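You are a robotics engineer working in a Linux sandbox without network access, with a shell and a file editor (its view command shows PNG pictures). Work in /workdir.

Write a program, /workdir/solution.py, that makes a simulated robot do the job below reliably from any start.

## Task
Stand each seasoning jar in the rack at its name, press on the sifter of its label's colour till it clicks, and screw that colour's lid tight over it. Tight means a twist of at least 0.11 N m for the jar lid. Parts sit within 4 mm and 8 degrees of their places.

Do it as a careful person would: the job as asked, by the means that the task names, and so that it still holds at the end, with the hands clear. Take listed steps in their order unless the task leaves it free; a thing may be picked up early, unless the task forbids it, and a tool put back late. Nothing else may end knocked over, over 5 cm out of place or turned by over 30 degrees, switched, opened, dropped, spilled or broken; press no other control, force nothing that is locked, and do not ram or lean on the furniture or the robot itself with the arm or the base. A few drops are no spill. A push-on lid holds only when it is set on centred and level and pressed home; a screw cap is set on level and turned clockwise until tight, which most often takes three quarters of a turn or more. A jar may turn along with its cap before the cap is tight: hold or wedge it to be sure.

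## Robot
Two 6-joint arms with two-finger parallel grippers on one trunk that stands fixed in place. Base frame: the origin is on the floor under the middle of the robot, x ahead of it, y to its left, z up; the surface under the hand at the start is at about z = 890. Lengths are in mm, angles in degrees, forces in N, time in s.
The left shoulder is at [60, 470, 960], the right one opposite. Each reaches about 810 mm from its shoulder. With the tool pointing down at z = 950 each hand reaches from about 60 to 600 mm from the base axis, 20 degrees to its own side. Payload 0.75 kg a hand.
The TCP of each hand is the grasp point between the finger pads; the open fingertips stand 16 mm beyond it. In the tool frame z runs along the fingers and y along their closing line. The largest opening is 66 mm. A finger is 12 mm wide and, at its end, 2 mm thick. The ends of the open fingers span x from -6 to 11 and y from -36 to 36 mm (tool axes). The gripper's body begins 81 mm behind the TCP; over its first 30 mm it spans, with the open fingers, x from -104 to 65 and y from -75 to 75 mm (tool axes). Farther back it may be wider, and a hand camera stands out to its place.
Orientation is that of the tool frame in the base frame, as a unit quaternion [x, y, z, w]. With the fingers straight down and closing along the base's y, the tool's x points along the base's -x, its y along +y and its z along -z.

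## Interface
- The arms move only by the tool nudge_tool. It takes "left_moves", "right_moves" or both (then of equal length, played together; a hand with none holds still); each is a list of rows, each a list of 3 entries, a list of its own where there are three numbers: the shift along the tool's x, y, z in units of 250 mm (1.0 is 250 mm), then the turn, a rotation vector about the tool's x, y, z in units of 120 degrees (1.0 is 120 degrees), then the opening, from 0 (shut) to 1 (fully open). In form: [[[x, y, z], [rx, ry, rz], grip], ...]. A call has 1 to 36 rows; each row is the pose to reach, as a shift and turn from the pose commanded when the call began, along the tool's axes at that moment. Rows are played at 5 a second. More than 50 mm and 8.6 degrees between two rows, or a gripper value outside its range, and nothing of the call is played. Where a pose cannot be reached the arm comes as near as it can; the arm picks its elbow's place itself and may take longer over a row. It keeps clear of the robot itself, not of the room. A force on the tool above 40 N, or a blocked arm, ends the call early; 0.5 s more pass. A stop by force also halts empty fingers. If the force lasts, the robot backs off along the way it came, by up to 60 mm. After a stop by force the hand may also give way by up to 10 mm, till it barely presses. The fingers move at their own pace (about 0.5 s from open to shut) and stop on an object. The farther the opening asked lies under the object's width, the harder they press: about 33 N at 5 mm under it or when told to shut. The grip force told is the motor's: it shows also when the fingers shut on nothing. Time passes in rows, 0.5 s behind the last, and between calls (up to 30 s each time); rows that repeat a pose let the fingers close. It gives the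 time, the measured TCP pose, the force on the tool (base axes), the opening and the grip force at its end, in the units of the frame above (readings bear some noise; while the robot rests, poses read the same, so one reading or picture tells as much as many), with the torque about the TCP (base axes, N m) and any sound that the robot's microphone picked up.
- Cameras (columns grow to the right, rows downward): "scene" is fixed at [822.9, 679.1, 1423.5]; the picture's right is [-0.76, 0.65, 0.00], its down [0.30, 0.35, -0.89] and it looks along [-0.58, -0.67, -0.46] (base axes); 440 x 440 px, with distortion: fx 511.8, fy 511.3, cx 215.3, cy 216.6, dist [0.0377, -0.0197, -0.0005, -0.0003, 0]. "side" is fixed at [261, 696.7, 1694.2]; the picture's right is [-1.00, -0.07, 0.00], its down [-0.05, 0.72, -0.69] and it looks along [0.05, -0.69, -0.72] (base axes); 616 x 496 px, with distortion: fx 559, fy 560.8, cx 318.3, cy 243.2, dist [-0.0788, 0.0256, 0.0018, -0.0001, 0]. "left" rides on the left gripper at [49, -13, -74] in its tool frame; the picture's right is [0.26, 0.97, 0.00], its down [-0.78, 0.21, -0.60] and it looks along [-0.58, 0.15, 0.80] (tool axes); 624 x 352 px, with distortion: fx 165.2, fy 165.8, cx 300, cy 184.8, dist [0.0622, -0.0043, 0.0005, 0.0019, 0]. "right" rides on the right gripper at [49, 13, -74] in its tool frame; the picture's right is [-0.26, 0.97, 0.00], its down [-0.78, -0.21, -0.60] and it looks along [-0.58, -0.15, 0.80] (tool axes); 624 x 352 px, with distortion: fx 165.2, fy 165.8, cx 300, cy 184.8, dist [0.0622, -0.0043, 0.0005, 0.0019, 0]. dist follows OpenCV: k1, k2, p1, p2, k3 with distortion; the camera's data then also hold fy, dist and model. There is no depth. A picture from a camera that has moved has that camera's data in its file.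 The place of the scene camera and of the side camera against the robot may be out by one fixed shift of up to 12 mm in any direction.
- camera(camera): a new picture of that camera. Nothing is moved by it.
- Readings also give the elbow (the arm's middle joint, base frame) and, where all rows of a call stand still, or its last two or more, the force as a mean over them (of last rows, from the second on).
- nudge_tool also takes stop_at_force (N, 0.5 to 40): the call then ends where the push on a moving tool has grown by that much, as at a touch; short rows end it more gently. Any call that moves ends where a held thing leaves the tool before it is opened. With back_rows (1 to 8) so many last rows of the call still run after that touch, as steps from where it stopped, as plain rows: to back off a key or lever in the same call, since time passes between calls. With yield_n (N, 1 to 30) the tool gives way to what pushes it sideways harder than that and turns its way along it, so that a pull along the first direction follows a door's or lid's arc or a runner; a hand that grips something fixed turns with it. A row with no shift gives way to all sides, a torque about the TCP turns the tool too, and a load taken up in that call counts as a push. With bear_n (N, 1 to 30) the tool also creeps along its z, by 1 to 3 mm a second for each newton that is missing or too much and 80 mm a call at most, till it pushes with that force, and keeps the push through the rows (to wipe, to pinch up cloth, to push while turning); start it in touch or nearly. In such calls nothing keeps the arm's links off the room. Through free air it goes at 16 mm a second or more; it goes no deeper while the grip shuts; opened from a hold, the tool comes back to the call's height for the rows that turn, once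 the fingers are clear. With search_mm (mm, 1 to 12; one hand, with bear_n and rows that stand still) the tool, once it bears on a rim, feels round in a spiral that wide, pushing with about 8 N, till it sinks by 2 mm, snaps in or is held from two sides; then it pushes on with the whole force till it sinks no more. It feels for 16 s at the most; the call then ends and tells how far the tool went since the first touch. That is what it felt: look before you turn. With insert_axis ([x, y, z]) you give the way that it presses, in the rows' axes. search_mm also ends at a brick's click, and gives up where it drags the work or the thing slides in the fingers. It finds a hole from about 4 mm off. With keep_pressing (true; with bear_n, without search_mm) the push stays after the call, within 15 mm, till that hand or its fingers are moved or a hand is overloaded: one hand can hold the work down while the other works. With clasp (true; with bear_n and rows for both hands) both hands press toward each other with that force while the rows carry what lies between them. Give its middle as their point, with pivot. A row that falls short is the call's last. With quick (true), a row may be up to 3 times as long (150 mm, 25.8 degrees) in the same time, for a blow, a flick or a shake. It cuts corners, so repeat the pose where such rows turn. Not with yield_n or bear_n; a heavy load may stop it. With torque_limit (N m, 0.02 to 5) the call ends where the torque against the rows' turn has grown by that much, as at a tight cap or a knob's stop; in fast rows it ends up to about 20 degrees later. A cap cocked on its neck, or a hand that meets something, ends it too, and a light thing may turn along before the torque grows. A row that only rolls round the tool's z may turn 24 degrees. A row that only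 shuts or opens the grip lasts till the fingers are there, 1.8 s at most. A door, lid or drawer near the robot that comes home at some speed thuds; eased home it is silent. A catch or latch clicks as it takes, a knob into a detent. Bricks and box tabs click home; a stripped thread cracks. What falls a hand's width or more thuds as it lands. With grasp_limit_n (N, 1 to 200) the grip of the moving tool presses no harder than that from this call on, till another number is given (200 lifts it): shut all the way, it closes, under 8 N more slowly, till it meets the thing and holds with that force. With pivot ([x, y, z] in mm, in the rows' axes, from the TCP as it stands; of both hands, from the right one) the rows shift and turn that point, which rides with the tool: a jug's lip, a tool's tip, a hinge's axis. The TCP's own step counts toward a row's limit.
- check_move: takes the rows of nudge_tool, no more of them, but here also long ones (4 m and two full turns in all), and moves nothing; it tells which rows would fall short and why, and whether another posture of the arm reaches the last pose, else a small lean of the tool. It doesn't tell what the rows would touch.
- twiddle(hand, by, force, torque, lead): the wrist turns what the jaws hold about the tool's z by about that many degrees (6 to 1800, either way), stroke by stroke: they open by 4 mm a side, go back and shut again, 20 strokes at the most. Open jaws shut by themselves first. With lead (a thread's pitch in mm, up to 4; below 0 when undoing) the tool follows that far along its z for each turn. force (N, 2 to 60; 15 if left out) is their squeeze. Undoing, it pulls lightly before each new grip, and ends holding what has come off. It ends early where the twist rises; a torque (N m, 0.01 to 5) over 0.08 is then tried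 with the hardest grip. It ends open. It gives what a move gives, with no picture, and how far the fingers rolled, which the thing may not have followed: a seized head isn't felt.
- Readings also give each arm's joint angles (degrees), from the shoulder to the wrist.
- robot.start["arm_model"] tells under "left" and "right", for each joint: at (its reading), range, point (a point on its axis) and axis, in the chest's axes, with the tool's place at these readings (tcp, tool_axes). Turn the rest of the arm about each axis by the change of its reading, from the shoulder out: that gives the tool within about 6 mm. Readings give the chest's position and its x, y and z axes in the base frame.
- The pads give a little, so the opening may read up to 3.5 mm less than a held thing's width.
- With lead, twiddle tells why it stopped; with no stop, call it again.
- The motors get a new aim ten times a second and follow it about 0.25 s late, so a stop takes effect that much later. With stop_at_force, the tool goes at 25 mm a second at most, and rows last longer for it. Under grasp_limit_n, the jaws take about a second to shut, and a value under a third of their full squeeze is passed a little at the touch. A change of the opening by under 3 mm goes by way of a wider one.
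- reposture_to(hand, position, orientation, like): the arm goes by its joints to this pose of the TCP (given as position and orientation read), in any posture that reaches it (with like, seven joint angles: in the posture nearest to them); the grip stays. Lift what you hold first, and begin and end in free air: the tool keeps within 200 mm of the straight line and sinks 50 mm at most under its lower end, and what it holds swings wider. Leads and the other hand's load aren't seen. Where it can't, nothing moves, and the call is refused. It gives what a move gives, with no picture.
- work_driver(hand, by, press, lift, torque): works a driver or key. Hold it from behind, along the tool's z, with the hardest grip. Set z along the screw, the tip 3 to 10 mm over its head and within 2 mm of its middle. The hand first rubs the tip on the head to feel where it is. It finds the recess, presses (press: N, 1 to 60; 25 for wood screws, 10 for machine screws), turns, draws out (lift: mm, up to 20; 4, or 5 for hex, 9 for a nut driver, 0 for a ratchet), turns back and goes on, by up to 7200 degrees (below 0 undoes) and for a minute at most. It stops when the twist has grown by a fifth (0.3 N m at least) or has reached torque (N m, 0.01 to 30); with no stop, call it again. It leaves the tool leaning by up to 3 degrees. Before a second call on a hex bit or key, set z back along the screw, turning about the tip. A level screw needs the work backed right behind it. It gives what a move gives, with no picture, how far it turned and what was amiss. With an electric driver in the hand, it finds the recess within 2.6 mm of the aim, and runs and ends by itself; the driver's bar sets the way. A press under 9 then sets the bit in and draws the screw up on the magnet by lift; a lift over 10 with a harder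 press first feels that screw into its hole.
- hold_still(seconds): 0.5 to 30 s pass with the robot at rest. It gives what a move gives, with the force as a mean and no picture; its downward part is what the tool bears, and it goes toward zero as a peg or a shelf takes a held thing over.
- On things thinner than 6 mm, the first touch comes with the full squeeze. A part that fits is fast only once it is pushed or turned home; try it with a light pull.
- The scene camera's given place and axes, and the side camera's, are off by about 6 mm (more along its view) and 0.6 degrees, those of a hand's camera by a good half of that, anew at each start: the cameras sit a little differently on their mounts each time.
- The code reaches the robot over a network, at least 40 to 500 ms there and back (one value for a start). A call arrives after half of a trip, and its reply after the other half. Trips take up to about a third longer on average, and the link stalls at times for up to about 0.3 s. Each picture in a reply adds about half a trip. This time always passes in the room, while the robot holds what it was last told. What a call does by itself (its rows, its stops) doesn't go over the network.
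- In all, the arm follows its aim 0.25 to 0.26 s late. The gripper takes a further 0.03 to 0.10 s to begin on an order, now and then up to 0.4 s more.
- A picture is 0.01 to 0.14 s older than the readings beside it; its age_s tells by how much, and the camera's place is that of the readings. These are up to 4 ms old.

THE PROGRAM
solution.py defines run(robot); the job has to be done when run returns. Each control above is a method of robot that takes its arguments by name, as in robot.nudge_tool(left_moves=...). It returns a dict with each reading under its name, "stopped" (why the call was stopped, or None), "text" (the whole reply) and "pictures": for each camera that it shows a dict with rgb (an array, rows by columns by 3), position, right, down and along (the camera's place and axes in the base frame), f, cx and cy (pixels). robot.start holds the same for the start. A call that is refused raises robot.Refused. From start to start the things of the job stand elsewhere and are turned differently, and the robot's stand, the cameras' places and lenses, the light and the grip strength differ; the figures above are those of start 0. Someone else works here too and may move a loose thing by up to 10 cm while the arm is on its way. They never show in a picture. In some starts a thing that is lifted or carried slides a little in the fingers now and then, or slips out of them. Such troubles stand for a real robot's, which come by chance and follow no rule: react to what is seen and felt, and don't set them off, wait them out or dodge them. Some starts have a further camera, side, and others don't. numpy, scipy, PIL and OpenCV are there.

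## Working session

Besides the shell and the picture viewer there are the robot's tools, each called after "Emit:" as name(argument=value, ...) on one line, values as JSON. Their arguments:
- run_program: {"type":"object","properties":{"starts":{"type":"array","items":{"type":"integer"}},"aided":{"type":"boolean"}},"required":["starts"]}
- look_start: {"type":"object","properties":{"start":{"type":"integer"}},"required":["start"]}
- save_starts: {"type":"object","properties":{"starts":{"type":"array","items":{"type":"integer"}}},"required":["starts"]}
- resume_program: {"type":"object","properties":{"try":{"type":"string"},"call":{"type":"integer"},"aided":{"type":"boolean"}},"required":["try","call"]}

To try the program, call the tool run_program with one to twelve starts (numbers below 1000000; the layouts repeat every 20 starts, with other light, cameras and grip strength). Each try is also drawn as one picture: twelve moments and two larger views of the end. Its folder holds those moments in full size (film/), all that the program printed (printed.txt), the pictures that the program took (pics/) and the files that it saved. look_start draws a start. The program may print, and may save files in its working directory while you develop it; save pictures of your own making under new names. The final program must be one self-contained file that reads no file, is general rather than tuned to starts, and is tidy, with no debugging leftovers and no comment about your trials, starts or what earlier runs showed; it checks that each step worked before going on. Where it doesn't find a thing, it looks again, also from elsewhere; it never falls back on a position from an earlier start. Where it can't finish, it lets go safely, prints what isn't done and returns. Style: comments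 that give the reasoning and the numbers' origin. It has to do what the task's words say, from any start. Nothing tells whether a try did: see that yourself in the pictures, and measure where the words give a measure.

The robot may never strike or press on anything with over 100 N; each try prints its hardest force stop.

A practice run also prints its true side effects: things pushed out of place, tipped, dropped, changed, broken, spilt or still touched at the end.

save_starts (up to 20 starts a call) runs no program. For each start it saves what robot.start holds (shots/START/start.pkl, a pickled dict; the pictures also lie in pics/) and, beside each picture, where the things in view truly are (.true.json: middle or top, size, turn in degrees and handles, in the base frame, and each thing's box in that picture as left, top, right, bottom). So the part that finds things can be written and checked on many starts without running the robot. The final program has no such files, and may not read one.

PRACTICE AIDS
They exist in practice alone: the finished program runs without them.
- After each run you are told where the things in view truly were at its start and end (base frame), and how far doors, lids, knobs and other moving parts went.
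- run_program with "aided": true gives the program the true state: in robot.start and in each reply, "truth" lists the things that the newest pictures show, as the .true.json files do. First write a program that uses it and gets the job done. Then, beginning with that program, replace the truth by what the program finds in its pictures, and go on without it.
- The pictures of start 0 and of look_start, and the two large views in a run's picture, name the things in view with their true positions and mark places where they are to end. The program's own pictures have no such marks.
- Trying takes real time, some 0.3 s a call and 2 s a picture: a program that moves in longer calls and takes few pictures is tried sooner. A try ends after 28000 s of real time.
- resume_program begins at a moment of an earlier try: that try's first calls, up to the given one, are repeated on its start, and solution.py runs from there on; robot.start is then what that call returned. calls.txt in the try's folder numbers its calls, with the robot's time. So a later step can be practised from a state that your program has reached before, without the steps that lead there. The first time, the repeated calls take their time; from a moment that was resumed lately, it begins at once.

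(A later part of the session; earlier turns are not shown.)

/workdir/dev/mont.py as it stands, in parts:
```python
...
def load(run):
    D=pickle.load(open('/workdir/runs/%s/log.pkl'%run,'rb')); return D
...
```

```bash
cd /workdir && s(){ awk -v a=$2 -v b=$3 '$1>=a && $1<=b' runs/016_start$1/trace.txt | grep -v settle | cut -c1-190; echo; }; s 129 44 76;  s 130 305 330; s 126 262 310 | grep -v look; s 132 34 46
```

```text
45 look l yJ6/2 gJ6/7 rJ6/10 bJ8/10
45    at (381.8 295.4 890.0 y71.3 t0.0) e-t [-8.2  0.4  0. ] z929.0 y-19.0 t0 pinch [-7.3 -0.9 69.7]
48 shut 35.5 33.5
50 look l gJ7/7 rJ6/6 bJ9/10 | (381.4 298.7 907.9 y71.5 t0.9) e-t [-7.8  1.1 -0.1] z947.0 y-19.0 t1
50 -- set_down left 
52 look l sR9/3 rS10/10 bS8/3 yJ10/2 yS10/2 rJ8/6 gS9/10 bJ9/10 gL10/3 | (383.9 7.1 900.9 y88.6 t0.7) e-t [-5.6  0.9 -0.1] z940.0 y-2.0 t1
54 look l sR8/3 rS9/10 bS9/3 yS10/3 rJ8/5 gS10/6 bJ9/10 gL10/2 | (383.2 7.9 890.4 y88.6 t0.9) e-t [-5.3  0.5  0.4] z929.0 y-2.0 t1
54 -- release left   
58 look l sR8/6 rS9/10 bS10/2 yJ10/4 yS10/1 rJ9/7 gS9/10 bJ9/10 gL10/7
58 plan right lean 25 turn -180 spot None
58 -- pick right blue jar 
61 look r sR8/8 rS10/5 bS10/7 yS9/10 bJ8/10
61    at (383.5 7.7 890.0 y88.5 t0.0) e-t [-5.5  0.7  0. ] z929.0 y-2.0 t0 pinch [-18.4  15.9 115.7]
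64 look r sR9/5 rS9/3 bS9/5 yS10/10 bJ8/10
64    at (383.5 7.6 890.0 y88.4 t0.0) e-t [-5.5  0.6  0. ] z929.0 y-2.0 t0 pinch [ 0.2 -0.7 68.8]
65 shut 35.8 33.0
66 * None stopped in row 3 (right hand): the held thing left the tool; the commanded pose is now the measured one gap 0.0
66 !!TROUBLE rack_jar the blue jar left the fingers
66 -- lose blue jar
68 ===== rack_jar blue time 110.1
68 -- look_at  
71 look l sR7/9 rS10/10 bS7/10 yJ9/2 yS10/5 gS9/2 bJ4/10
71 -- look_at  
73 look l sR6/7 rS10/10 bS9/10 yJ8/10 yS9/10 gS9/10 bJ4/10 yL10/10 gL10/5
73 -- look_at  
75 look l sR8/8 rS10/4 bS7/10 yS10/5 gS10/10 bJ6/10
75 plan right lean 25 turn 180 spot None
75 -- pick right blue jar 

309 shut 34.9 22.6
311 look l rS9/7 yL9/10 gJ7/2 bL9/3 gL9/7 | (354.8 -99.3 902.2 y0.1 t1.0) e-t [-0.3  2.7 -0.3] z908.0 y65.0 t1
311 -- put_in left  red jar  
313 look l sR8/5 rS8/7 rJ8/10 gJ1/3 yJ6/5 | (462.7 118.4 995.7 y17.8 t0.3) e-t [ 1.7  1.4 -0.8] z1002.0 y82.0 t1
321 look l sR9/5 rS8/7 rJ9/10 gJ3/2 yJ7/5 | (462.9 119.7 985.8 y18.4 t1.4) e-t [ 1.8  1.8 -0.7] z992.0 y83.0 t1
321 lined True off [-0.1  0.8  7.9]
322 dip 5.4 (463.2 119.2 983.1 y18.5 t1.3) e-t [ 1.2  1.3 -0.4] z989.0 y83.0 t1 F [-2.6, 0.6, 1.4]
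323 dip 11.2 (464.6 118.8 971.9 y18.8 t0.5) e-t [ 1.6  1.9 -0.6] z978.0 y83.0 t2 F [-3.7, 1.0, 1.2]
324 look l sR9/4 rS9/3 rJ9/10 yJ8/3 | (464.8 118.9 971.6 y18.8 t0.4) e-t [ 1.8  0.9 -0.9] z978.0 y83.0 t2
328 * snap None gap 34.9
329 * pop None gap 35.0
329 !!TROUBLE press_sifter the red sifter does not click
329 -- put_aside left
329 -- set_down left 

262 dip 9.7 (437.3 -25.8 976.2 y-0.7 t0.6) e-t [ 0.4  2.1 -0.3] z982.0 y-76.0 t3 F [-3.5, 6.4, 2.4]
269 lined True off [0.2 0.6 8. ]
270 dip 5.5 (435.4 -22.1 984.7 y-2.3 t1.4) e-t [ 1.3  1.8 -0.8] z991.0 y-77.0 t2 F [1.3, -1.8, 3.8]
271 dip 12.7 (435.5 -22.7 975.2 y-2.3 t1.6) e-t [ 0.5  2.1 -0.3] z981.0 y-78.0 t1 F [-4.4, 4.7, 2.6]
287 lined True off [-0.4  0.6  4.8]
288 dip 2.3 (435.7 -23.0 980.3 y-0.6 t1.8) e-t [ 0.5  3.1 -0.2] z986.0 y-76.0 t1 F [-3.3, 5.2, 0.1]
289 dip 8.4 (434.7 -23.4 975.9 y-0.9 t1.3) e-t [ 0.6  2.6 -0.6] z982.0 y-76.0 t0 F [-5.7, 6.2, 0.8]
295 lined True off [-0.3  0.3  7.5]
296 dip 5.0 (437.8 -26.4 982.6 y-2.3 t0.3) e-t [ 0.7  2.6 -0.9] z989.0 y-78.0 t1 F [-5.4, 5.4, -1.3]
297 dip 10.6 (437.9 -26.1 976.7 y-2.2 t0.4) e-t [ 0.9  1.9 -0.8] z983.0 y-77.0 t2 F [-0.6, 0.3, 3.6]
306 lined True off [-0.5  0.6  8.5]
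307 dip 6.0 (433.6 -22.3 982.0 y-1.8 t1.0) e-t [ 1.7  1.6 -1.5] z989.0 y-77.0 t4 F [-4.3, 5.6, -0.6]
308 dip 10.0 (433.8 -22.8 976.9 y-1.8 t1.7) e-t [ 0.9  2.1 -1.6] z984.0 y-77.0 t1 F [-5.8, 8.1, 0.9]
309 !!TROUBLE press_sifter the yellow sifter does not fit the yellow jar
309 -- put_aside left
309 -- set_down left 

34 look r yL10/4
34 ===== rack_jar blue time 60.2
34 -- look_at  
37 look l sR6/3 rS10/10 bS9/10 yS8/10 yJ8/10 bJ6/10
37 plan left lean 50 turn 90 spot None
37 -- pick left blue jar 
39 look l sR6/9 yS9/5 yJ7/10 bJ0/10 gJ6/6 rJ5/9
40 look l sR5/9 yS10/5 yJ6/10 bJ0/10 gJ7/6 rJ5/9
40 !!TROUBLE rack_jar the blue jar is not where it was thought to be
40 ===== rack_jar blue time 71.2
40 -- look_at  
42 look l sR6/3 rS9/10 bS7/10 yS8/10 yJ7/10 bJ0/10
42 -- look_at  
44 look l sR7/8 bS10/1 yS8/10 yJ5/10 bJ0/10
44 plan left lean 45 turn 90 spot None
44 -- pick left blue jar 
46 look l sR5/9 gS8/10 rS9/10 bS9/10 yS8/10 yJ8/10 bJ7/10
46    at (383.8 281.4 890.0 y31.9 t0.0) e-t [-4.2 11.4  0. ] z929.0 y120.0 t0 pinch [-18.   15.1 117.5]
```

```bash
cd /workdir && python3 - <<'E'
import pickle,glob,numpy as np
for f in sorted(glob.glob('/tmp/g_016*.pkl')):
    C=np.array(pickle.load(open(f,'rb'))[0])
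    big=C[(C[:,3]>1)&((np.abs(C[:,5:8]).max(1)>1.8)|(np.abs(C[:,8:]).max(1)>3.3))]
    for c in big: print(f[-7:-4],int(c[0]),'JSL'[int(c[1])],'rygb'[int(c[2])],'doubt',c[4],c[5:].round(1))
D=pickle.load(open('runs/016_start129/log.pkl','rb'))
for i in range(58,68):
    e=D['log'][i]; r=e[2]; print(i+1,e[0],len(e[1].get('left_moves',e[1].get('right_moves',[]))),r.get('time'),r.get('left_position'),r.get('left_finger_gap'),r.get('stopped'),r.get('heard'),[(t['centre'],t['yaw'],t.get('tilt')) for t in r.get('truth',[]) if 'salt' in t['name']])
E
```

```text
122 331 L b doubt 1.0 [ 2.3 -1.  -0.2  1.3  3.6  0. ]
127 658 L r doubt 1.0 [-0.  -0.1 -0.2 -0.8  4.2 -0. ]
129 86 J b doubt 2.0 [-1.9  0.9  2.4 -0.3 -0.9 -0.1]
129 148 J g doubt 2.0 [-1.1 -0.1 -4.1  0.4 -0.7  0.9]
129 309 S y doubt 2.0 [-1.3 -0.4 -6.2  0.7 -0.   0. ]
130 331 S r doubt 2.0 [-0.5 -0.  -2.3 -0.8 -2.7 -0. ]
131 90 J g doubt 2.0 [-0.   0.  -3.9  0.   0.9  1.7]
131 149 J y doubt 1.0 [ 1.8  0.5 -2.4 -0.3  6.2 -0.9]
131 163 J r doubt 2.0 [-1.4 -0.5  2.   0.7 -0.5  0.1]
131 193 J r doubt 2.0 [ 0.2  0.2 -0.1  0.8  1.9 -4.1]
131 198 J r doubt 1.0 [-0.1 -1.5  3.4 -0.1 -0.1 -3.3]
131 212 J r doubt 2.0 [-1.7 -0.7  2.7  0.8 -0.7  0.2]
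131 231 J r doubt 1.0 [-1.3 -1.2  3.   1.5  0.5 -1.7]
131 233 J r doubt 2.0 [ 1.9  2.  -3.5 -1.6  6.7 -0.4]
132 151 J y doubt 2.0 [-0.1 -0.1 -1.1  0.2  0.3 -3.9]
134 125 J b doubt 1.0 [-0.7 -0.1 -0.6 -0.4 -0.5  5.2]
134 374 J r doubt 1.0 [ 0.2  0.3 -0.4  0.3  4.3  0.8]
134 380 J r doubt 2.0 [ 0.3  0.4 -1.1 -0.2  3.5  1.3]
134 386 J r doubt 1.0 [ 3.1  1.1 -2.1  1.3  6.8  1.2]
134 680 L y doubt 1.0 [ 1.4 -0.7 -0.7  0.9  6.8  0. ]
135 102 J y doubt 2.0 [ 1.7  0.6 -2.8 -0.1  0.9  0. ]
59 nudge_tool 23 95.5 [307.4, 379.5, 1084.3] 55.9 None None [([389.0, 7.0, 929.0], -2.0, 0)]
60 nudge_tool 19 100.0 [306.8, 379.9, 1083.5] 55.9 None None [([389.0, 7.0, 929.0], -2.0, 0)]
61 camera 0 None None None None None [([389.0, 7.0, 929.0], -2.0, 0)]
62 nudge_tool 4 101.7 [306.6, 380.0, 1083.4] 55.9 None None [([389.0, 7.0, 929.0], -2.0, 0)]
63 nudge_tool 6 103.5 [306.5, 380.1, 1083.3] 55.9 None None [([389.0, 7.0, 929.0], -2.0, 0)]
64 camera 0 None None None None None [([389.0, 7.0, 929.0], -2.0, 0)]
65 nudge_tool 2 105.0 [306.4, 380.2, 1083.2] 55.9 None None [([389.0, 7.0, 929.0], -2.0, 0)]
66 nudge_tool 3 107.1 [306.4, 380.2, 1083.0] 55.9 stopped in row 3 (right hand): the held thing left the tool; the commanded pose is now the measured one None [([388.0, 6.0, 929.0], -6.0, 0)]
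67 nudge_tool 2 108.9 [306.3, 380.2, 1083.0] 55.9 None None [([388.0, 6.0, 929.0], -6.0, 0)]
68 nudge_tool 3 110.1 [306.3, 380.2, 1083.0] 55.9 None None [([388.0, 6.0, 929.0], -6.0, 0)]
```

```bash
cd /workdir && ls src dev runs && wc -l src/*.py && cat mk.sh && cat src/a_*.py src/b_*.py
```

```text
dev:
aims.py
align.py
b1.py
bias.py
cal2.py
cal2s.py
core.py
cov.py
cov2.py
creep.py
creep2.py
creep3.py
creep4.py
e1.py
e2.py
e3.py
e4.py
ed.py
events.py
exp_dither.py
exp_settle.py
f1.py
f2.py
f3.py
f4.py
fg.py
fm.py
fr.py
j1.py
k1.py
k2.py
kin0.py
lay.pkl
lib0.py
mont.py
o0.txt
o6.txt
ov2.py
ov3.py
p1.py
p2.py
p3.py
passive.py
poses2_004_start0.pkl
poses2_005_start5.pkl
poses2_005_start6.pkl
poses_004_start0.pkl
poses_005_start5.pkl
poses_005_start6.pkl
rec.py
replay.py
rp.py
rr.py
s1.py
s2.py
s3.py
snap.py
sv.py
sv2.py
sv3.py
t10.py
t11.py
t12.py
t2.py
t3.py
t4.py
t5.py
t6.py
t7.py
t8.py
t9.py
trace.py
v0.py
w1.py
w2.py
x1.py
x2.py

runs:
002_start6
003_start0
004_start0
005_start5
005_start6
006_start1
006_start2
007_start0
008_start0
009_start0
010_start0
011_start0
012_start100
012_start101
012_start102
012_start103
012_start104
012_start105
013_start120
013_start121
013_start122
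013_start123
013_start125
013_start126
014_start120
014_start125
014_start126
015_start120
015_start123
015_start126
016_start121
016_start122
016_start126
016_start127
016_start128
016_start129
016_start130
016_start131
016_start132
016_start133
016_start134
016_start135

src:
a_geometry.py
b_pictures.py
c_things.py
d_scene.py
e_arm.py
f_bench.py
g_plan.py
h_job.py
  131 src/a_geometry.py
  136 src/b_pictures.py
  240 src/c_things.py
  165 src/d_scene.py
  231 src/e_arm.py
  148 src/f_bench.py
  107 src/g_plan.py
  308 src/h_job.py
 1466 total
#!/bin/bash
# mk.sh dev [run call] | mk.sh final
cd /workdir
cat src/[a-w]_*.py | python3 -c "
import sys,re
s=sys.stdin.read(); s=re.sub(r'\n+(# -{20,})',r'\n\n\n\1',s); sys.stdout.write(s)" > /tmp/final.py
if [ "$1" = dev ]; then cat /tmp/final.py dev/rec.py dev/trace.py > solution.py; [ -n "$2" ] && echo "RESUME=('$2',$3)" >> solution.py; else cp /tmp/final.py solution.py; fi
python3 -c "compile(open('solution.py').read(),'s','exec')" && wc -l solution.py
"""Rack four seasoning jars, press their sifters on and screw their lids tight.

The arms are soft and their readings are degrees off, so nothing is done by dead reckoning.
One Kalman filter holds the arms' errors and the places of all things, and every picture of a
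hand camera corrects both by the edges that it shows.  Lengths are in mm; angles are in radians
where they are not marked as degrees.
"""
import itertools

import cv2
import numpy as np
from scipy.spatial import ConvexHull
from scipy.spatial.transform import Rotation

DEG = np.pi / 180
COUNTER = 890.0  # height of the counter, from the task


# ---------------------------------------------------------------------------------- geometry

def pose(turn=(0, 0, 0), at=(0, 0, 0)):
    """The 4 x 4 pose with a rotation vector and an origin."""
    T = np.eye(4)
    T[:3, :3] = cv2.Rodrigues(np.array(turn, float))[0]
    T[:3, 3] = at
    return T


def inv(T):
    out = np.eye(4)
    out[:3, :3] = T[:3, :3].T
    out[:3, 3] = -T[:3, 3] @ T[:3, :3]
    return out


def carry(T, points):
    return points @ T[:3, :3].T + T[:3, 3]


def turn_of(T):
    return Rotation.from_matrix(T[:3, :3]).as_rotvec()


def yaw_of(T):
    return np.arctan2(T[1, 0], T[0, 0])


def tilt_of(T):
    return np.arccos(np.clip(T[2, 2], -1, 1))


def wrap(angle, period=2 * np.pi):
    return (angle + period / 2) % period - period / 2


def difference(a, b):
    """The shift and the turn from one pose to another, in their parent's axes."""
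    return np.append(b[:3, 3] - a[:3, 3], turn_of(b @ inv(a)))


def adjoint(T):
    """Takes a small (shift, turn) in the frame T to the same motion in T's parent frame."""
    out = np.zeros((6, 6))
    out[:3, :3] = out[3:, 3:] = T[:3, :3]
    out[:3, 3:] = np.cross(T[:3, 3], T[:3, :3].T).T
    return out


def box(low, high):
    return np.array(list(itertools.product(*zip(low, high))), float)


def ring(radius, z, count=16):
    angles = np.arange(count) * 2 * np.pi / count
    return np.stack([radius * np.cos(angles), radius * np.sin(angles), np.full(count, z)], 1)


def solid(*points):
    """A convex body as the planes (outward normal, offset) that bound the points."""
    return np.unique(ConvexHull(np.vstack(points)).equations.round(6), axis=0)


def hidden(planes, eye, points, margin):
    """Which points lie in or behind a convex body, grown by a margin, as seen from the eye."""
    start = planes[:, :3] @ eye + planes[:, 3] - margin
    rate = (points - eye) @ planes[:, :3].T
    cut = -start / np.where(np.abs(rate) < 1e-9, 1e-9, rate)
    enter = np.where(rate < 0, cut, -9).max(1)
    leave = np.where(rate >= 0, cut, 9).min(1)
    return (enter < leave) & (enter < 1) & (leave > 0)


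# -------------------------------------------------------------------------------- kinematics

# The links, as robot.start["arm_model"] gives them: the elbow is 300 mm along the upper arm
# and 59.55 mm off it.
SHOULDER = {"left": np.array([60.0, 470.0, 960.0]), "right": np.array([60.0, -470.0, 960.0])}
CRANK = np.arctan2(59.55, 300)
UPPER, FORE, HAND = np.hypot(59.55, 300), 300.0, 199.7


def links(q):
    """The frames of the six joints and of the TCP, from the shoulder."""
    steps = [((0, 0, q[0]), 0), ((0, q[1] + CRANK, 0), 0), ((0, q[2] - CRANK, 0), UPPER),
             ((0, 0, q[3]), FORE), ((0, q[4], 0), 0), ((0, 0, q[5]), 0), ((0, 0, 0), HAND)]
    return list(itertools.accumulate((pose(turn, (0, 0, z)) for turn, z in steps), np.matmul))


def screws(q):
    """Columns: how each joint moves the hand, as (shift at the shoulder, turn)."""
    frames = links(q)
    return np.stack([adjoint(T)[:, k] for T, k in zip(frames, (5, 4, 4, 5, 4, 5))], 1)


def joints_for(T):
    """The elbow-up joint angles that bring the TCP to T, given from the shoulder."""
    wrist = T[:3, 3] - HAND * T[:3, 2]
    swing = np.arctan2(wrist[1], wrist[0])
    bend = np.arccos(np.clip((wrist @ wrist - UPPER**2 - FORE**2) / (2 * UPPER * FORE), -1, 1))
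    slope = (np.arctan2(np.hypot(*wrist[:2]), wrist[2])
             - np.arctan2(FORE * np.sin(bend), UPPER + FORE * np.cos(bend)))
    M = inv(pose((0, 0, swing)) @ pose((0, slope + bend, 0))) @ T
    return np.array([swing, slope - CRANK, bend + CRANK, np.arctan2(M[1, 2], M[0, 2]),
                     np.arccos(np.clip(M[2, 2], -1, 1)), np.arctan2(M[2, 1], -M[2, 0])])


def tool_pose(at, heading, lean):
    """Fingers down, closing on a level line, their tips leaning out along the heading."""
    return pose((0, 0, heading), at) @ pose((0, np.pi - lean, 0))


# ---------------------------------------------------------------------------------- pictures

# Hue and its tolerance (degrees).  Jar label, rack plate, sifter and lid of a set share it.
HUES = {"red": (1, 18), "yellow": (46, 14), "green": (125, 40), "blue": (217, 35)}


def sample(image, pixels):
    """Bilinear values at an array of (column, row) positions."""
    grid = pixels.astype(np.float32).reshape(len(pixels), -1, 2)
    values = cv2.remap(image, grid, None, cv2.INTER_LINEAR, borderMode=cv2.BORDER_REPLICATE)
    return values.reshape(pixels.shape[:-1] + image.shape[2:])


class View:
    """A picture, its lens, and one map for each kind of edge: high inside, low outside."""

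    def __init__(self, picture):
        self.pose = pose(at=picture["position"])
        axes = np.array([picture["right"], picture["down"], picture["along"]]).T
        self.pose[:3, :3] = Rotation.from_matrix(axes).as_matrix()
        self.focal = np.array([picture["f"], picture.get("fy", picture["f"])])
        self.centre = np.array([picture["cx"], picture["cy"]]) - 0.5  # pixel middles are whole
        self.lens = np.array(picture.get("dist", [0] * 5), float)
        # Most of every picture is pale counter, which gives the colour cast and the exposure.
        rgb = picture["rgb"].astype(np.float32) / 255
        some = rgb[::3, ::3].reshape(-1, 3)
        top = some.max(1)
        pale = (some.min(1) > 0.65 * top) & (top > 0.3) & (top < 0.95)
        if pale.sum() > 100:
            white = np.median(some[pale] / top[pale, None], 0) * np.percentile(top[pale], 60)
            rgb /= white.astype(np.float32)
        self.rgb = rgb
        hue, saturation, value = cv2.split(cv2.cvtColor(rgb, cv2.COLOR_RGB2HSV))
        # The fingers have dark edges within them too, so their map is flat below a grey.
        self.maps = {"dark": -0.4 * np.log(rgb[..., 2] + 0.05),
                     "black": -np.clip(value, 0.35, 0.75)}
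        for colour, (middle, width) in HUES.items():
            chroma = saturation * value * np.exp(-(wrap(hue - middle, 360) / width) ** 4)
            self.maps[colour] = chroma / (value + 0.08)
            # A label can have the hue of the spice behind it, but is always the more vivid.
            self.maps[colour + " label"] = 0.45 * np.log(chroma + 0.05)

    def project(self, points):
        local = carry(inv(self.pose), points)
        flat = local[..., :2] / np.maximum(local[..., 2:], 1e-3)
        flat *= np.minimum(1, 2.6 / (np.linalg.norm(flat, axis=-1, keepdims=True) + 1e-9))
        x, y = flat[..., :1], flat[..., 1:]
        r2 = x * x + y * y
        k1, k2, p1, p2, k3 = self.lens
        skew = np.concatenate([2 * p1 * x * y + p2 * (r2 + 2 * x * x),
                               2 * p2 * x * y + p1 * (r2 + 2 * y * y)], -1)
        return (flat * (1 + r2 * (k1 + r2 * (k2 + r2 * k3))) + skew) * self.focal + self.centre

    def shows(self, pixels, border=3):
        size = np.array(self.rgb.shape[1::-1])
        return ((pixels > border) & (pixels < size - 1 - border)).all(-1)

    def spot(self, pixel, z):
        """Where the ray through a pixel meets a level plane; None where it runs upward."""
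        matrix = np.array([[self.focal[0], 0, self.centre[0]], [0, self.focal[1], self.centre[1]],
                           [0, 0, 1]])
        flat = cv2.undistortPoints(np.array([[pixel]], float), matrix, self.lens).ravel()
        ray, eye = self.pose[:3, :3] @ np.append(flat, 1), self.pose[:3, 3]
        return eye + ray * (z - eye[2]) / ray[2] if ray[2] < -0.15 else None

    def blobs(self, colour):
        """The middles of a colour's patches; closing joins a plate across its lettering."""
        mask = (self.maps[colour + " label"] > -0.7) & (self.maps[colour] > 0.3)
        mask = cv2.morphologyEx(mask.astype(np.uint8), cv2.MORPH_CLOSE, np.ones((3, 3)))
        _, _, stats, middles = cv2.connectedComponentsWithStats(mask)
        return middles[1:][stats[1:, cv2.CC_STAT_AREA] >= 12]

    def edge_offsets(self, name, pixels, normals, reach=2.0):
        """How far outward of each pixel the edge lies, and whether it is a clean one."""
        steps = np.arange(-reach, reach + 0.1, 0.5)
        line = pixels[:, None] + steps[:, None] * normals[:, None]
        drop = (sample(self.maps[name], line - normals[:, None])
                - sample(self.maps[name], line + normals[:, None]))
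        offset = steps[np.argmax(drop * np.exp(-0.5 * (steps / reach) ** 2), 1)]
        # Blur mixes the two sides' colours in proportion, so summing the inner colour's share
        # across the edge places it to a fraction of a pixel, whatever the map's curve is.
        across = np.arange(-2.5, 2.6, 0.5)
        for _ in range(2):
            mix = sample(self.rgb, pixels[:, None]
                         + (offset[:, None] + across)[..., None] * normals[:, None])
            outer = mix[:, -2:].mean(1)
            step = mix[:, :2].mean(1) - outer
            size = (step * step).sum(1) + 1e-6
            share = ((mix[:, 1:-1] - outer[:, None]) * step[:, None]).sum(2) / size[:, None]
            change = np.trapezoid(share, dx=0.5, axis=1) - 2
            offset = offset + np.clip(change, -1, 1)
        return offset, (drop.max(1) > 0.1) & (np.abs(change) < 0.3) & (size > 0.06**2)


# An outline is an array of samples, each with three rows: a point on the edge, the piece of
# edge that it stands for, and the direction out of the face.

def straight(a, b, outward, step):
    a, b = np.array(a, float), np.array(b, float)
    length = np.linalg.norm(b - a)
    count = max(2, int((length - 3) / step))  # corners are blurred, so 1.5 mm stay out
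    points = a + np.linspace(1.5, length - 1.5, count)[:, None] * (b - a) / length
    return np.stack(np.broadcast_arrays(points, (b - a) / count, np.array(outward, float)), 1)


def rectangle(middle, u, v, step):
    middle, u, v = (np.array(x, float) for x in (middle, u, v))
    return np.vstack([straight(middle + a - b, middle + a + b, a / np.linalg.norm(a), step)
                      for a, b in ((u, v), (-u, v), (v, u), (-v, u))])


def circle(radius, z, step):
    out = ring(1, 0, max(16, int(2 * np.pi * radius / step)))
    piece = np.cross((0, 0, 1), out) * 2 * np.pi * radius / len(out)
    return np.stack([out * radius + (0, 0, z), piece, out], 1)


def drum(radius, low, high, eye, step):
    """The silhouette of an upright cylinder: each rim where only one of its faces is seen."""
    parts = []
    for z, face_seen in ((high, eye[2] > high), (low, eye[2] < low)):
        rim = circle(radius, z, step)
        side_seen = ((eye - rim[:, 0]) * rim[:, 2]).sum(1) > 0
        rim = rim[side_seen != face_seen]
        if not face_seen:
            rim[:, 2] = (0, 0, 1 if z == high else -1)
        parts.append(rim)
    away = np.hypot(*eye[:2])
    if away > 1.05 * radius:
        for side in (-1, 1):
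            angle = np.arctan2(eye[1], eye[0]) + side * np.arccos(radius / away)
            out = np.array([np.cos(angle), np.sin(angle), 0])
            parts.append(straight(out * radius + (0, 0, low), out * radius + (0, 0, high), out, step))
    return np.vstack(parts)
```

```bash
cd /workdir && cat src/c_*.py src/d_*.py
```

```text
# ------------------------------------------------------------------------------------ things

class Frame:
    """A rigid body whose pose against its parent takes six places in the filter's state."""

    def __init__(self, parent=None, local=None):
        self.parent, self.local, self.slot = parent, np.eye(4) if local is None else local, None

    def world(self):
        return self.parent.world() @ self.local if self.parent else self.local

    def motion(self):
        return adjoint(self.world())

    def correct(self, step):
        self.local = self.local @ pose(step[3:], step[:3])

    def jacobian(self, size):
        """How the state's errors move this body in the world."""
        J = self.parent.jacobian(size) if self.parent else np.zeros((6, size))
        if self.slot:
            J[:, self.slot] += self.motion()
        return J


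class Joints(Frame):
    """The chain from shoulder to TCP; its six states are the errors of the joints' readings."""

    def __init__(self, parent):
        super().__init__(parent)
        self.read, self.error = np.zeros(6), np.zeros(6)

    def motion(self):
        return adjoint(self.parent.world()) @ screws(self.read + self.error)

    def correct(self, step):
        self.error = self.error + step
        self.local = links(self.read + self.error)[-1]


# The things' measures were taken from calibrated pictures.  A thing's frame lies in the middle
# of its underside, with z up.

class Thing(Frame):
    in_sight = 400.0  # farther from a hand's camera, its edges run together

    def __init__(self, colour, local):
        super().__init__(None, local)
        self.colour = colour
        self.seen = self.shown = 0.0  # in the last picture: share of its edges found, in view
        self.belief = 0.0  # the sum of what pictures showed of it here, beyond chance

    def __str__(self):
        return f"{self.colour} {type(self).__name__.lower()}"


class Cap(Thing):
    def outlines(self, eye, step):
        return {self.colour: drum(self.rim, *self.band, eye, step)}


class Sifter(Cap):
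    radius, height = 18.0, 11.0
    pinch, opening = 9.0, 52.0  # the height at which the fingers take it, and how wide they come
    rim, band = 17.9, (0.15, 10.4)  # the silhouette, which ends at the bevels
    foot = ring(radius, 0)
    solids = [solid(ring(radius, 0), ring(radius, height))]


class Lid(Cap):
    radius, height, pinch, opening = 23.0, 27.0, 20.0, 59.0
    rim, band = 22.67, (0.35, 26.3)
    foot = ring(radius, 0)
    solids = [solid(ring(radius, 0), ring(radius, height))]


class Jar(Thing):
    half, shoulder, radius, height = 22.0, 58.0, 17.5, 78.0  # a square body under a round neck
    pinch, opening, in_sight = 70.0, 56.0, 300.0
    label_out, label_half, label_band = 22.15, 17.85, (25.1, 51.15)
    foot = np.clip(ring(2 * half, 0), -half, half)
    solids = [solid(box((-half, -half, 0), (half, half, shoulder))),
              solid(ring(radius, shoulder), ring(radius, height))]

    def outlines(self, eye, step):
        """The glass hardly shows, but each side bears a label.  Those seen edge-on stay out."""
        low, high = self.label_band
        labels = [np.zeros((0, 3, 3))]
        for out in ring(1, 0, 4):
            middle = out * self.label_out + (0, 0, (low + high) / 2)
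            if (eye - middle) @ out > 0.25 * np.linalg.norm(eye - middle):
                labels.append(rectangle(middle, np.cross((0, 0, self.label_half), out),
                                        (0, 0, (high - low) / 2), step))
        return {self.colour + " label": np.vstack(labels)}


class Rack(Thing):
    height, pitch, floor, in_sight = 28.0, 72.0, 10.0, 450.0
    pocket_y, pocket_half = 8.25, 23.4
    plate_y, plate_z, plate_half = -28.9, 28.5, (30.9, 8.9)
    foot = box((-146, -42, 0), (146, 42, 0))
    solids = [solid(foot, foot + (0, 0, height))]

    def __init__(self, order, local):
        super().__init__("seasoning", local)
        self.places = {colour: (k - 1.5) * self.pitch for k, colour in enumerate(order)}

    def seat(self, colour):
        """Where the jar of a colour stands, in the rack's frame."""
        return pose(at=(self.places[colour], self.pocket_y, self.floor))

    def outlines(self, eye, step):
        half, (long, short) = self.pocket_half, self.plate_half
        parts = {colour: rectangle((x, self.plate_y, self.plate_z), (long, 0, 0), (0, short, 0), step)
                 for colour, x in self.places.items()}
        parts["dark"] = np.vstack([rectangle((x, self.pocket_y, self.height), (half, 0, 0),
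                                             (0, half, 0), step) for x in self.places.values()])
        return parts


class Fingers(Thing):
    """The hand's own fingers.  They hide things, and their edges tell where its camera sits."""

    # One finger in the tool frame, y counted from half the opening.  It is a wedge that toes in
    # toward its tip, on a rounded root.
    edges = [((-0.7, -0.1, 11.5), (-19.1, 5.0, -40), (-1, 0, 0)),
             ((10.3, 2.4, 11.5), (18.5, 19.1, -28), (1, 0.5, 0)),
             ((-0.5, -0.2, 13.4), (9.0, 0.0, 14.6), (0, 0, 1))]
    wedge = np.array([(0, 0, 13.4), (9.3, 0, 14.6), (9.7, 1.3, 14.6), (0, 1.3, 13.4),
                      (-25, 6.5, -57), (27, 6.5, -57), (24.5, 31, -57), (-22, 31, -57)])
    root = np.array([(x, y, z) for y in (6, 36) for x, z in
                     ((22, -44), (29, -47), (33, -53), (32, -61), (24, -81), (-22, -81), (-22, -57))])

    # Behind the fingers: the rail, the hand's camera, the housing opposite it, and the wrist.
    body = [((-24, -77, -115), (24, 77, -81)), ((44, -26, -97), (66, 26, -72)),
            ((-115, -25, -150), (-20, 25, -105)), ((-35, -35, -200), (35, 35, -110))]

    def __init__(self, tool):
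        super().__init__("black", np.eye(4))
        self.parent = tool

    def points(self, gap):
        """Points on the whole hand, close enough for no part to fit between them."""
        finger = np.vstack([*np.linspace(self.wedge[:4], self.wedge[4:], 8), self.root])
        blocks = [list(itertools.product(*(np.linspace(a, b, 2 + (b - a) // 25) for a, b in zip(*block))))
                  for block in self.body]
        return np.vstack([(finger + (0, gap / 2, 0)) * (1, side, 1) for side in (-1, 1)] + blocks)

    def open_to(self, gap):
        self.gap = gap
        self.solids = [solid((part + (0, gap / 2, 0)) * (1, side, 1))
                       for part in (self.wedge, self.root) for side in (-1, 1)]

    def outlines(self, eye, step):
        one = np.vstack([straight(a, b, out, 2.5) for a, b, out in self.edges])
        one[:, 0, 1] += self.gap / 2
        both = np.vstack([one, one * (1, -1, 1)])
        # The root of the finger nearer to the camera covers the far end of its outer edge.
        covered = (both[:, 0, 1] * eye[1] > 0) & (both[:, 0, 0] > 0) & (both[:, 0, 2] < -15)
        return {"black": both[~covered]}


class Sight:
    """The edges of one thing that a view should show, if the thing is where it is thought."""

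    def __init__(self, view, thing, others):
        self.view, self.thing = view, thing
        T, eye = thing.world(), view.pose[:3, 3]
        step = np.clip(2 * np.linalg.norm(eye - T[:3, 3]) / view.focal[0], 1.5, 4)  # about 2 px
        outlines = thing.outlines(carry(inv(T), eye), step)
        names = np.concatenate([[name] * len(part) for name, part in outlines.items()])
        edges = np.vstack(list(outlines.values())) @ T[:3, :3].T
        edges[:, 0] += T[:3, 3]
        keep = view.shows(view.project(edges[:, 0])) & ((edges[:, 0] - eye) @ view.pose[:3, 2] > 5)
        for other in others:
            if other is not thing and keep.any():
                back = inv(other.world())
                for planes in other.solids:
                    keep[keep] = ~hidden(planes, carry(back, eye), carry(back, edges[keep, 0]), 1.2)
        self.share = keep.mean() if keep.sum() >= 6 else 0.0
        self.names, self.points = names[keep], edges[keep, 0]
        if not self.share:
            return
        pixels = view.project(self.points)
        lens = (view.project(self.points[:, None] + 0.05 * np.eye(3)) - pixels[:, None]) / 0.05
        along, outward = np.einsum("nki,nij->knj", edges[keep, 1:], lens)
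        length = np.linalg.norm(along, axis=1) + 1e-9
        self.normals = along[:, ::-1] * (1, -1) / length[:, None]
        self.normals *= np.sign((self.normals * outward).sum(1))[:, None]
        self.weights = np.minimum(1, length / 3)  # blur ties samples within 3 px together
        # Pixels by which each edge moves outward for a small motion of the thing.
        push = np.einsum("nij,nj->ni", lens, self.normals)
        self.rows = np.hstack([push, np.cross(self.points, push)])

    def moved(self, motions, which=slice(None)):
        points = self.points[which]
        return self.view.project(points + motions[..., None, :3]
                                 + np.cross(motions[..., None, 3:], points))

    def contrast(self, motions, width):
        """For each trial motion, the share of the outline that parts inside from outside."""
        total = np.zeros(len(motions))
        some = np.arange(0, len(self.points), len(self.points) // 90 + 1)
        for name in set(self.names[some]):
            which = some[self.names[some] == name]
            pixels, step = self.moved(motions, which), width * self.normals[which]
            image = self.view.maps[name]
            drop = sample(image, pixels - step) - sample(image, pixels + step)
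            total += (np.clip(drop / 0.25, -0.3, 1) * self.view.shows(pixels)) @ self.weights[which]
        return total / self.weights[some].sum()

    def lock_on(self, doubt):
        """The motion, within a covariance, that lays the outline best onto the picture.

        A random search that narrows round its best try until edges can be read directly.
        """
        values, axes = np.linalg.eigh(doubt)
        root = axes * np.sqrt(np.maximum(values, 0))
        spread = np.sqrt(((self.rows @ root) ** 2).sum(1).mean())  # in pixels
        random, best, scale = np.random.default_rng(0), np.zeros(6), 1.3
        while spread * scale > 0.7:
            count = int(np.clip(40 * (spread * scale) ** 2, 120, 1500))
            tries = best + scale * np.vstack([np.zeros(6), random.normal(size=(count, 6))])
            score = self.contrast(tries @ root.T, np.clip(0.4 * spread * scale, 1.2, 3))
            best = tries[np.argmax(score - 0.004 * (tries**2).sum(1))]
            scale *= 0.45
        return root @ best

    def offsets(self, motion):
        """Each edge's offset from where it was expected, read near the moved outline."""
        pixels = self.moved(motion)
        offset, clean = np.zeros(len(pixels)), np.zeros(len(pixels), bool)
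        for name in set(self.names):
            which = self.names == name
            offset[which], clean[which] = self.view.edge_offsets(name, pixels[which],
                                                                 self.normals[which])
        offset += 0.2 * np.isin(self.names, ("dark", "black"))  # bright ground eats into dark shapes
        return offset + self.rows @ motion, clean & self.view.shows(pixels)


# ------------------------------------------------------------------------------------ filter

def spreads(shift, turn):
    """Six standard deviations from shifts in mm and turns in degrees, one or three of each."""
    return np.concatenate([np.broadcast_to(shift, 3), np.broadcast_to(turn, 3) * DEG])


class Scene:
    """An iterated Kalman filter over the poses of all frames."""

    def __init__(self):
        self.frames, self.things, self.cov = [], [], np.zeros((0, 0))

    def add(self, frame, doubt):
        frame.slot = slice(len(self.cov), len(self.cov) + 6)
        self.frames.append(frame)
        self.cov = np.pad(self.cov, (0, 6))
        self.loosen(frame, doubt)
        return frame

    def loosen(self, frame, doubt):
        """The frame may have moved by this much along and about its own axes."""
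        self.cov[frame.slot, frame.slot] += np.diag(np.square(doubt))

    def put(self, frame, parent, local, doubt):
        """Forget where the frame was and start anew from this pose."""
        frame.parent, frame.local = parent, local
        self.cov[frame.slot] = self.cov[:, frame.slot] = 0
        self.loosen(frame, doubt)

    def between(self, thing, camera):
        return thing.jacobian(len(self.cov)) - camera.jacobian(len(self.cov))

    def weigh(self, rows, misses, weights, so_far, scales):
        """The state's correction and covariance; outliers lose weight as the scale narrows."""
        step = np.zeros(len(self.cov))
        for scale in scales:
            robust = weights / (1 + ((misses - rows @ step) / scale) ** 2) ** 2
            system = np.eye(len(step)) + self.cov @ (rows.T @ (rows * robust[:, None]))
            step = np.linalg.solve(system, self.cov @ (rows.T @ (robust * misses)) - so_far)
        for frame in self.frames:
            frame.correct(step[frame.slot])
        cov = np.linalg.solve(system, self.cov)
        return step, (cov + cov.T) / 2

    def sighted(self, thing, camera, there, doubt):
        """Correct the state by a pose of the thing that was fitted to one view."""
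        miss = inv(thing.world()) @ there
        rows = adjoint(inv(thing.world())) @ self.between(thing, camera)
        self.cov = self.weigh(rows, np.append(miss[:3, 3], turn_of(miss)), doubt**-2.0, 0, [np.inf])[1]

    def update(self, view, camera, things, screens):
        """Correct the state by the edges of these things; the screens may hide them."""
        so_far, cov = np.zeros(len(self.cov)), self.cov
        for thing in things:
            thing.seen = thing.shown = 0.0
        for _ in range(4):
            view.pose = camera.world()
            rows, misses, weights, read = [], [], [], []
            for thing in things:
                sight = Sight(view, thing, screens)
                thing.shown = sight.share
                if not sight.share:
                    continue
                J = self.between(thing, camera)
                motion = sight.lock_on(J @ cov @ J.T)
                offset, clean = sight.offsets(motion)
                read.append((sight, sight.rows @ J, offset, clean))
                # A few chance edges must not drag a thing that isn't there.
                if clean @ sight.weights > 0.35 * sight.weights.sum():
                    # Edges scatter by 0.3 px and the shapes hold to 0.15 mm.  Errors of light
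                    # and shape are common to a thing, so it counts for 25 samples at most.
                    noise = 0.3**2 + 0.15**2 * (sight.rows[:, :3] ** 2).sum(1)
                    weight = sight.weights * clean
                    rows.append(read[-1][1])
                    misses.append(offset)
                    weights.append(weight / max(1.5, weight.sum() / 25) / noise)
            step = np.zeros(len(self.cov))
            if rows:
                step, cov = self.weigh(np.vstack(rows), np.concatenate(misses),
                                       np.concatenate(weights), so_far, (20, 6, 2, 1, 0.7, 0.7))
                so_far += step
            for sight, J, offset, clean in read:
                fits = clean & (np.abs(offset - J @ step) < 1.2)
                sight.thing.seen = fits @ sight.weights / sight.weights.sum()
            if all(np.abs(J @ step).max() < 0.5 for _, J, _, _ in read):
                break
        self.cov = cov
        view.pose = camera.world()


def standing(at, yaw=0.0):
    return pose((0, 0, yaw), (at[0], at[1], COUNTER))


def match(view, thing, screens, doubt):
    """Move a thing within its doubt to fit one view, and tell how sure the fit is (0 to 1)."""
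    sight = Sight(view, thing, screens)
    if sight.share < 0.4:
        return 0.0
    root = thing.motion() * doubt
    thing.correct(np.linalg.solve(thing.motion(), sight.lock_on(root @ root.T)))
    trial = Scene()
    trial.update(view, Frame(None, view.pose), [trial.add(thing, 0.4 * doubt)], screens)
    sight = Sight(view, thing, screens)
    if sight.share < 0.4:
        return 0.0
    # Short outlines fit by chance, so five samples' worth is counted as missing.
    found = thing.seen / (1 + 5 / sight.weights.sum())
    return min(found, sight.contrast(np.zeros((1, 6)), 1.5)[0])


def candidates(view, kind, colour, screens):
    """Things of a kind that may stand on the counter at a colour's patches, with their scores."""
    for pixel in view.blobs(colour):
        at = view.spot(pixel, COUNTER + kind.height / 2)
        if at is None or np.linalg.norm(at - view.pose[:3, 3]) > kind.in_sight:
            continue
        starts, doubt = [(at, 0.0)], spreads((4, 4, 0), 0)
        if kind is Jar:  # the patch may be the whole jar or only a label on its near side
            away = at[:2] - view.pose[:2, 3]
            starts = [(at[:2] + away / np.linalg.norm(away) * back, yaw * DEG)
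                      for back in (0, 18) for yaw in (0, 30, 60)]
            doubt = spreads((7, 7, 0), (0, 0, 10))
        for start in starts:
            thing = kind(colour, standing(*start))
            yield match(view, thing, screens, doubt), thing


def rack_candidates(view, screens):
    """Racks that fit a row of one patch of each colour, in any order and either way round."""
    spots = [[at[:2] for at in (view.spot(pixel, COUNTER + Rack.plate_z)
                                for pixel in view.blobs(colour)) if at is not None]
             for colour in HUES]
    places = (np.arange(4) - 1.5) * Rack.pitch
    for four in itertools.product(*spots):
        four = np.array(four)
        middle = four.mean(0)
        if np.abs(four - middle).max() > 3 * Rack.pitch:
            continue
        line = np.linalg.svd(four - middle)[2][0]
        for axis in (line, -line):
            order = np.argsort(four @ axis)
            stretch = (four[order] - middle) @ axis @ places / (places @ places)
            miss = four[order] - middle - stretch * places[:, None] * axis
            # An uncalibrated camera can stretch the row by a quarter, but leaves it straight.
            if 0.75 < stretch < 1.3 and np.abs(miss).max() < 12:
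                eye = view.pose[:3, 3]
                at = eye + (np.append(middle, COUNTER + Rack.plate_z) - eye) / stretch
                rack = Rack([list(HUES)[k] for k in order],
                            pose((0, 0, np.arctan2(axis[1], axis[0])), at)
                            @ pose(at=(0, -Rack.plate_y, -Rack.plate_z)))
                yield match(view, rack, screens, spreads(4, (5, 3, 1.5))), rack


def room(points, things, enough=20.0):
    """How far each set of points keeps from the things, up to enough; less near corners."""
    least = np.full(points.shape[:-1], enough)
    for thing in things:
        local = carry(inv(thing.world()), points)
        near = ((local[..., 2] < thing.height + enough)
                & (np.abs(local[..., :2]) < thing.foot.max(0)[:2] + enough).all(-1))
        for planes in thing.solids:
            least[near] = np.minimum(least[near], (local[near] @ planes[:, :3].T + planes[:, 3]).max(-1))
    return least.min(-1)
```

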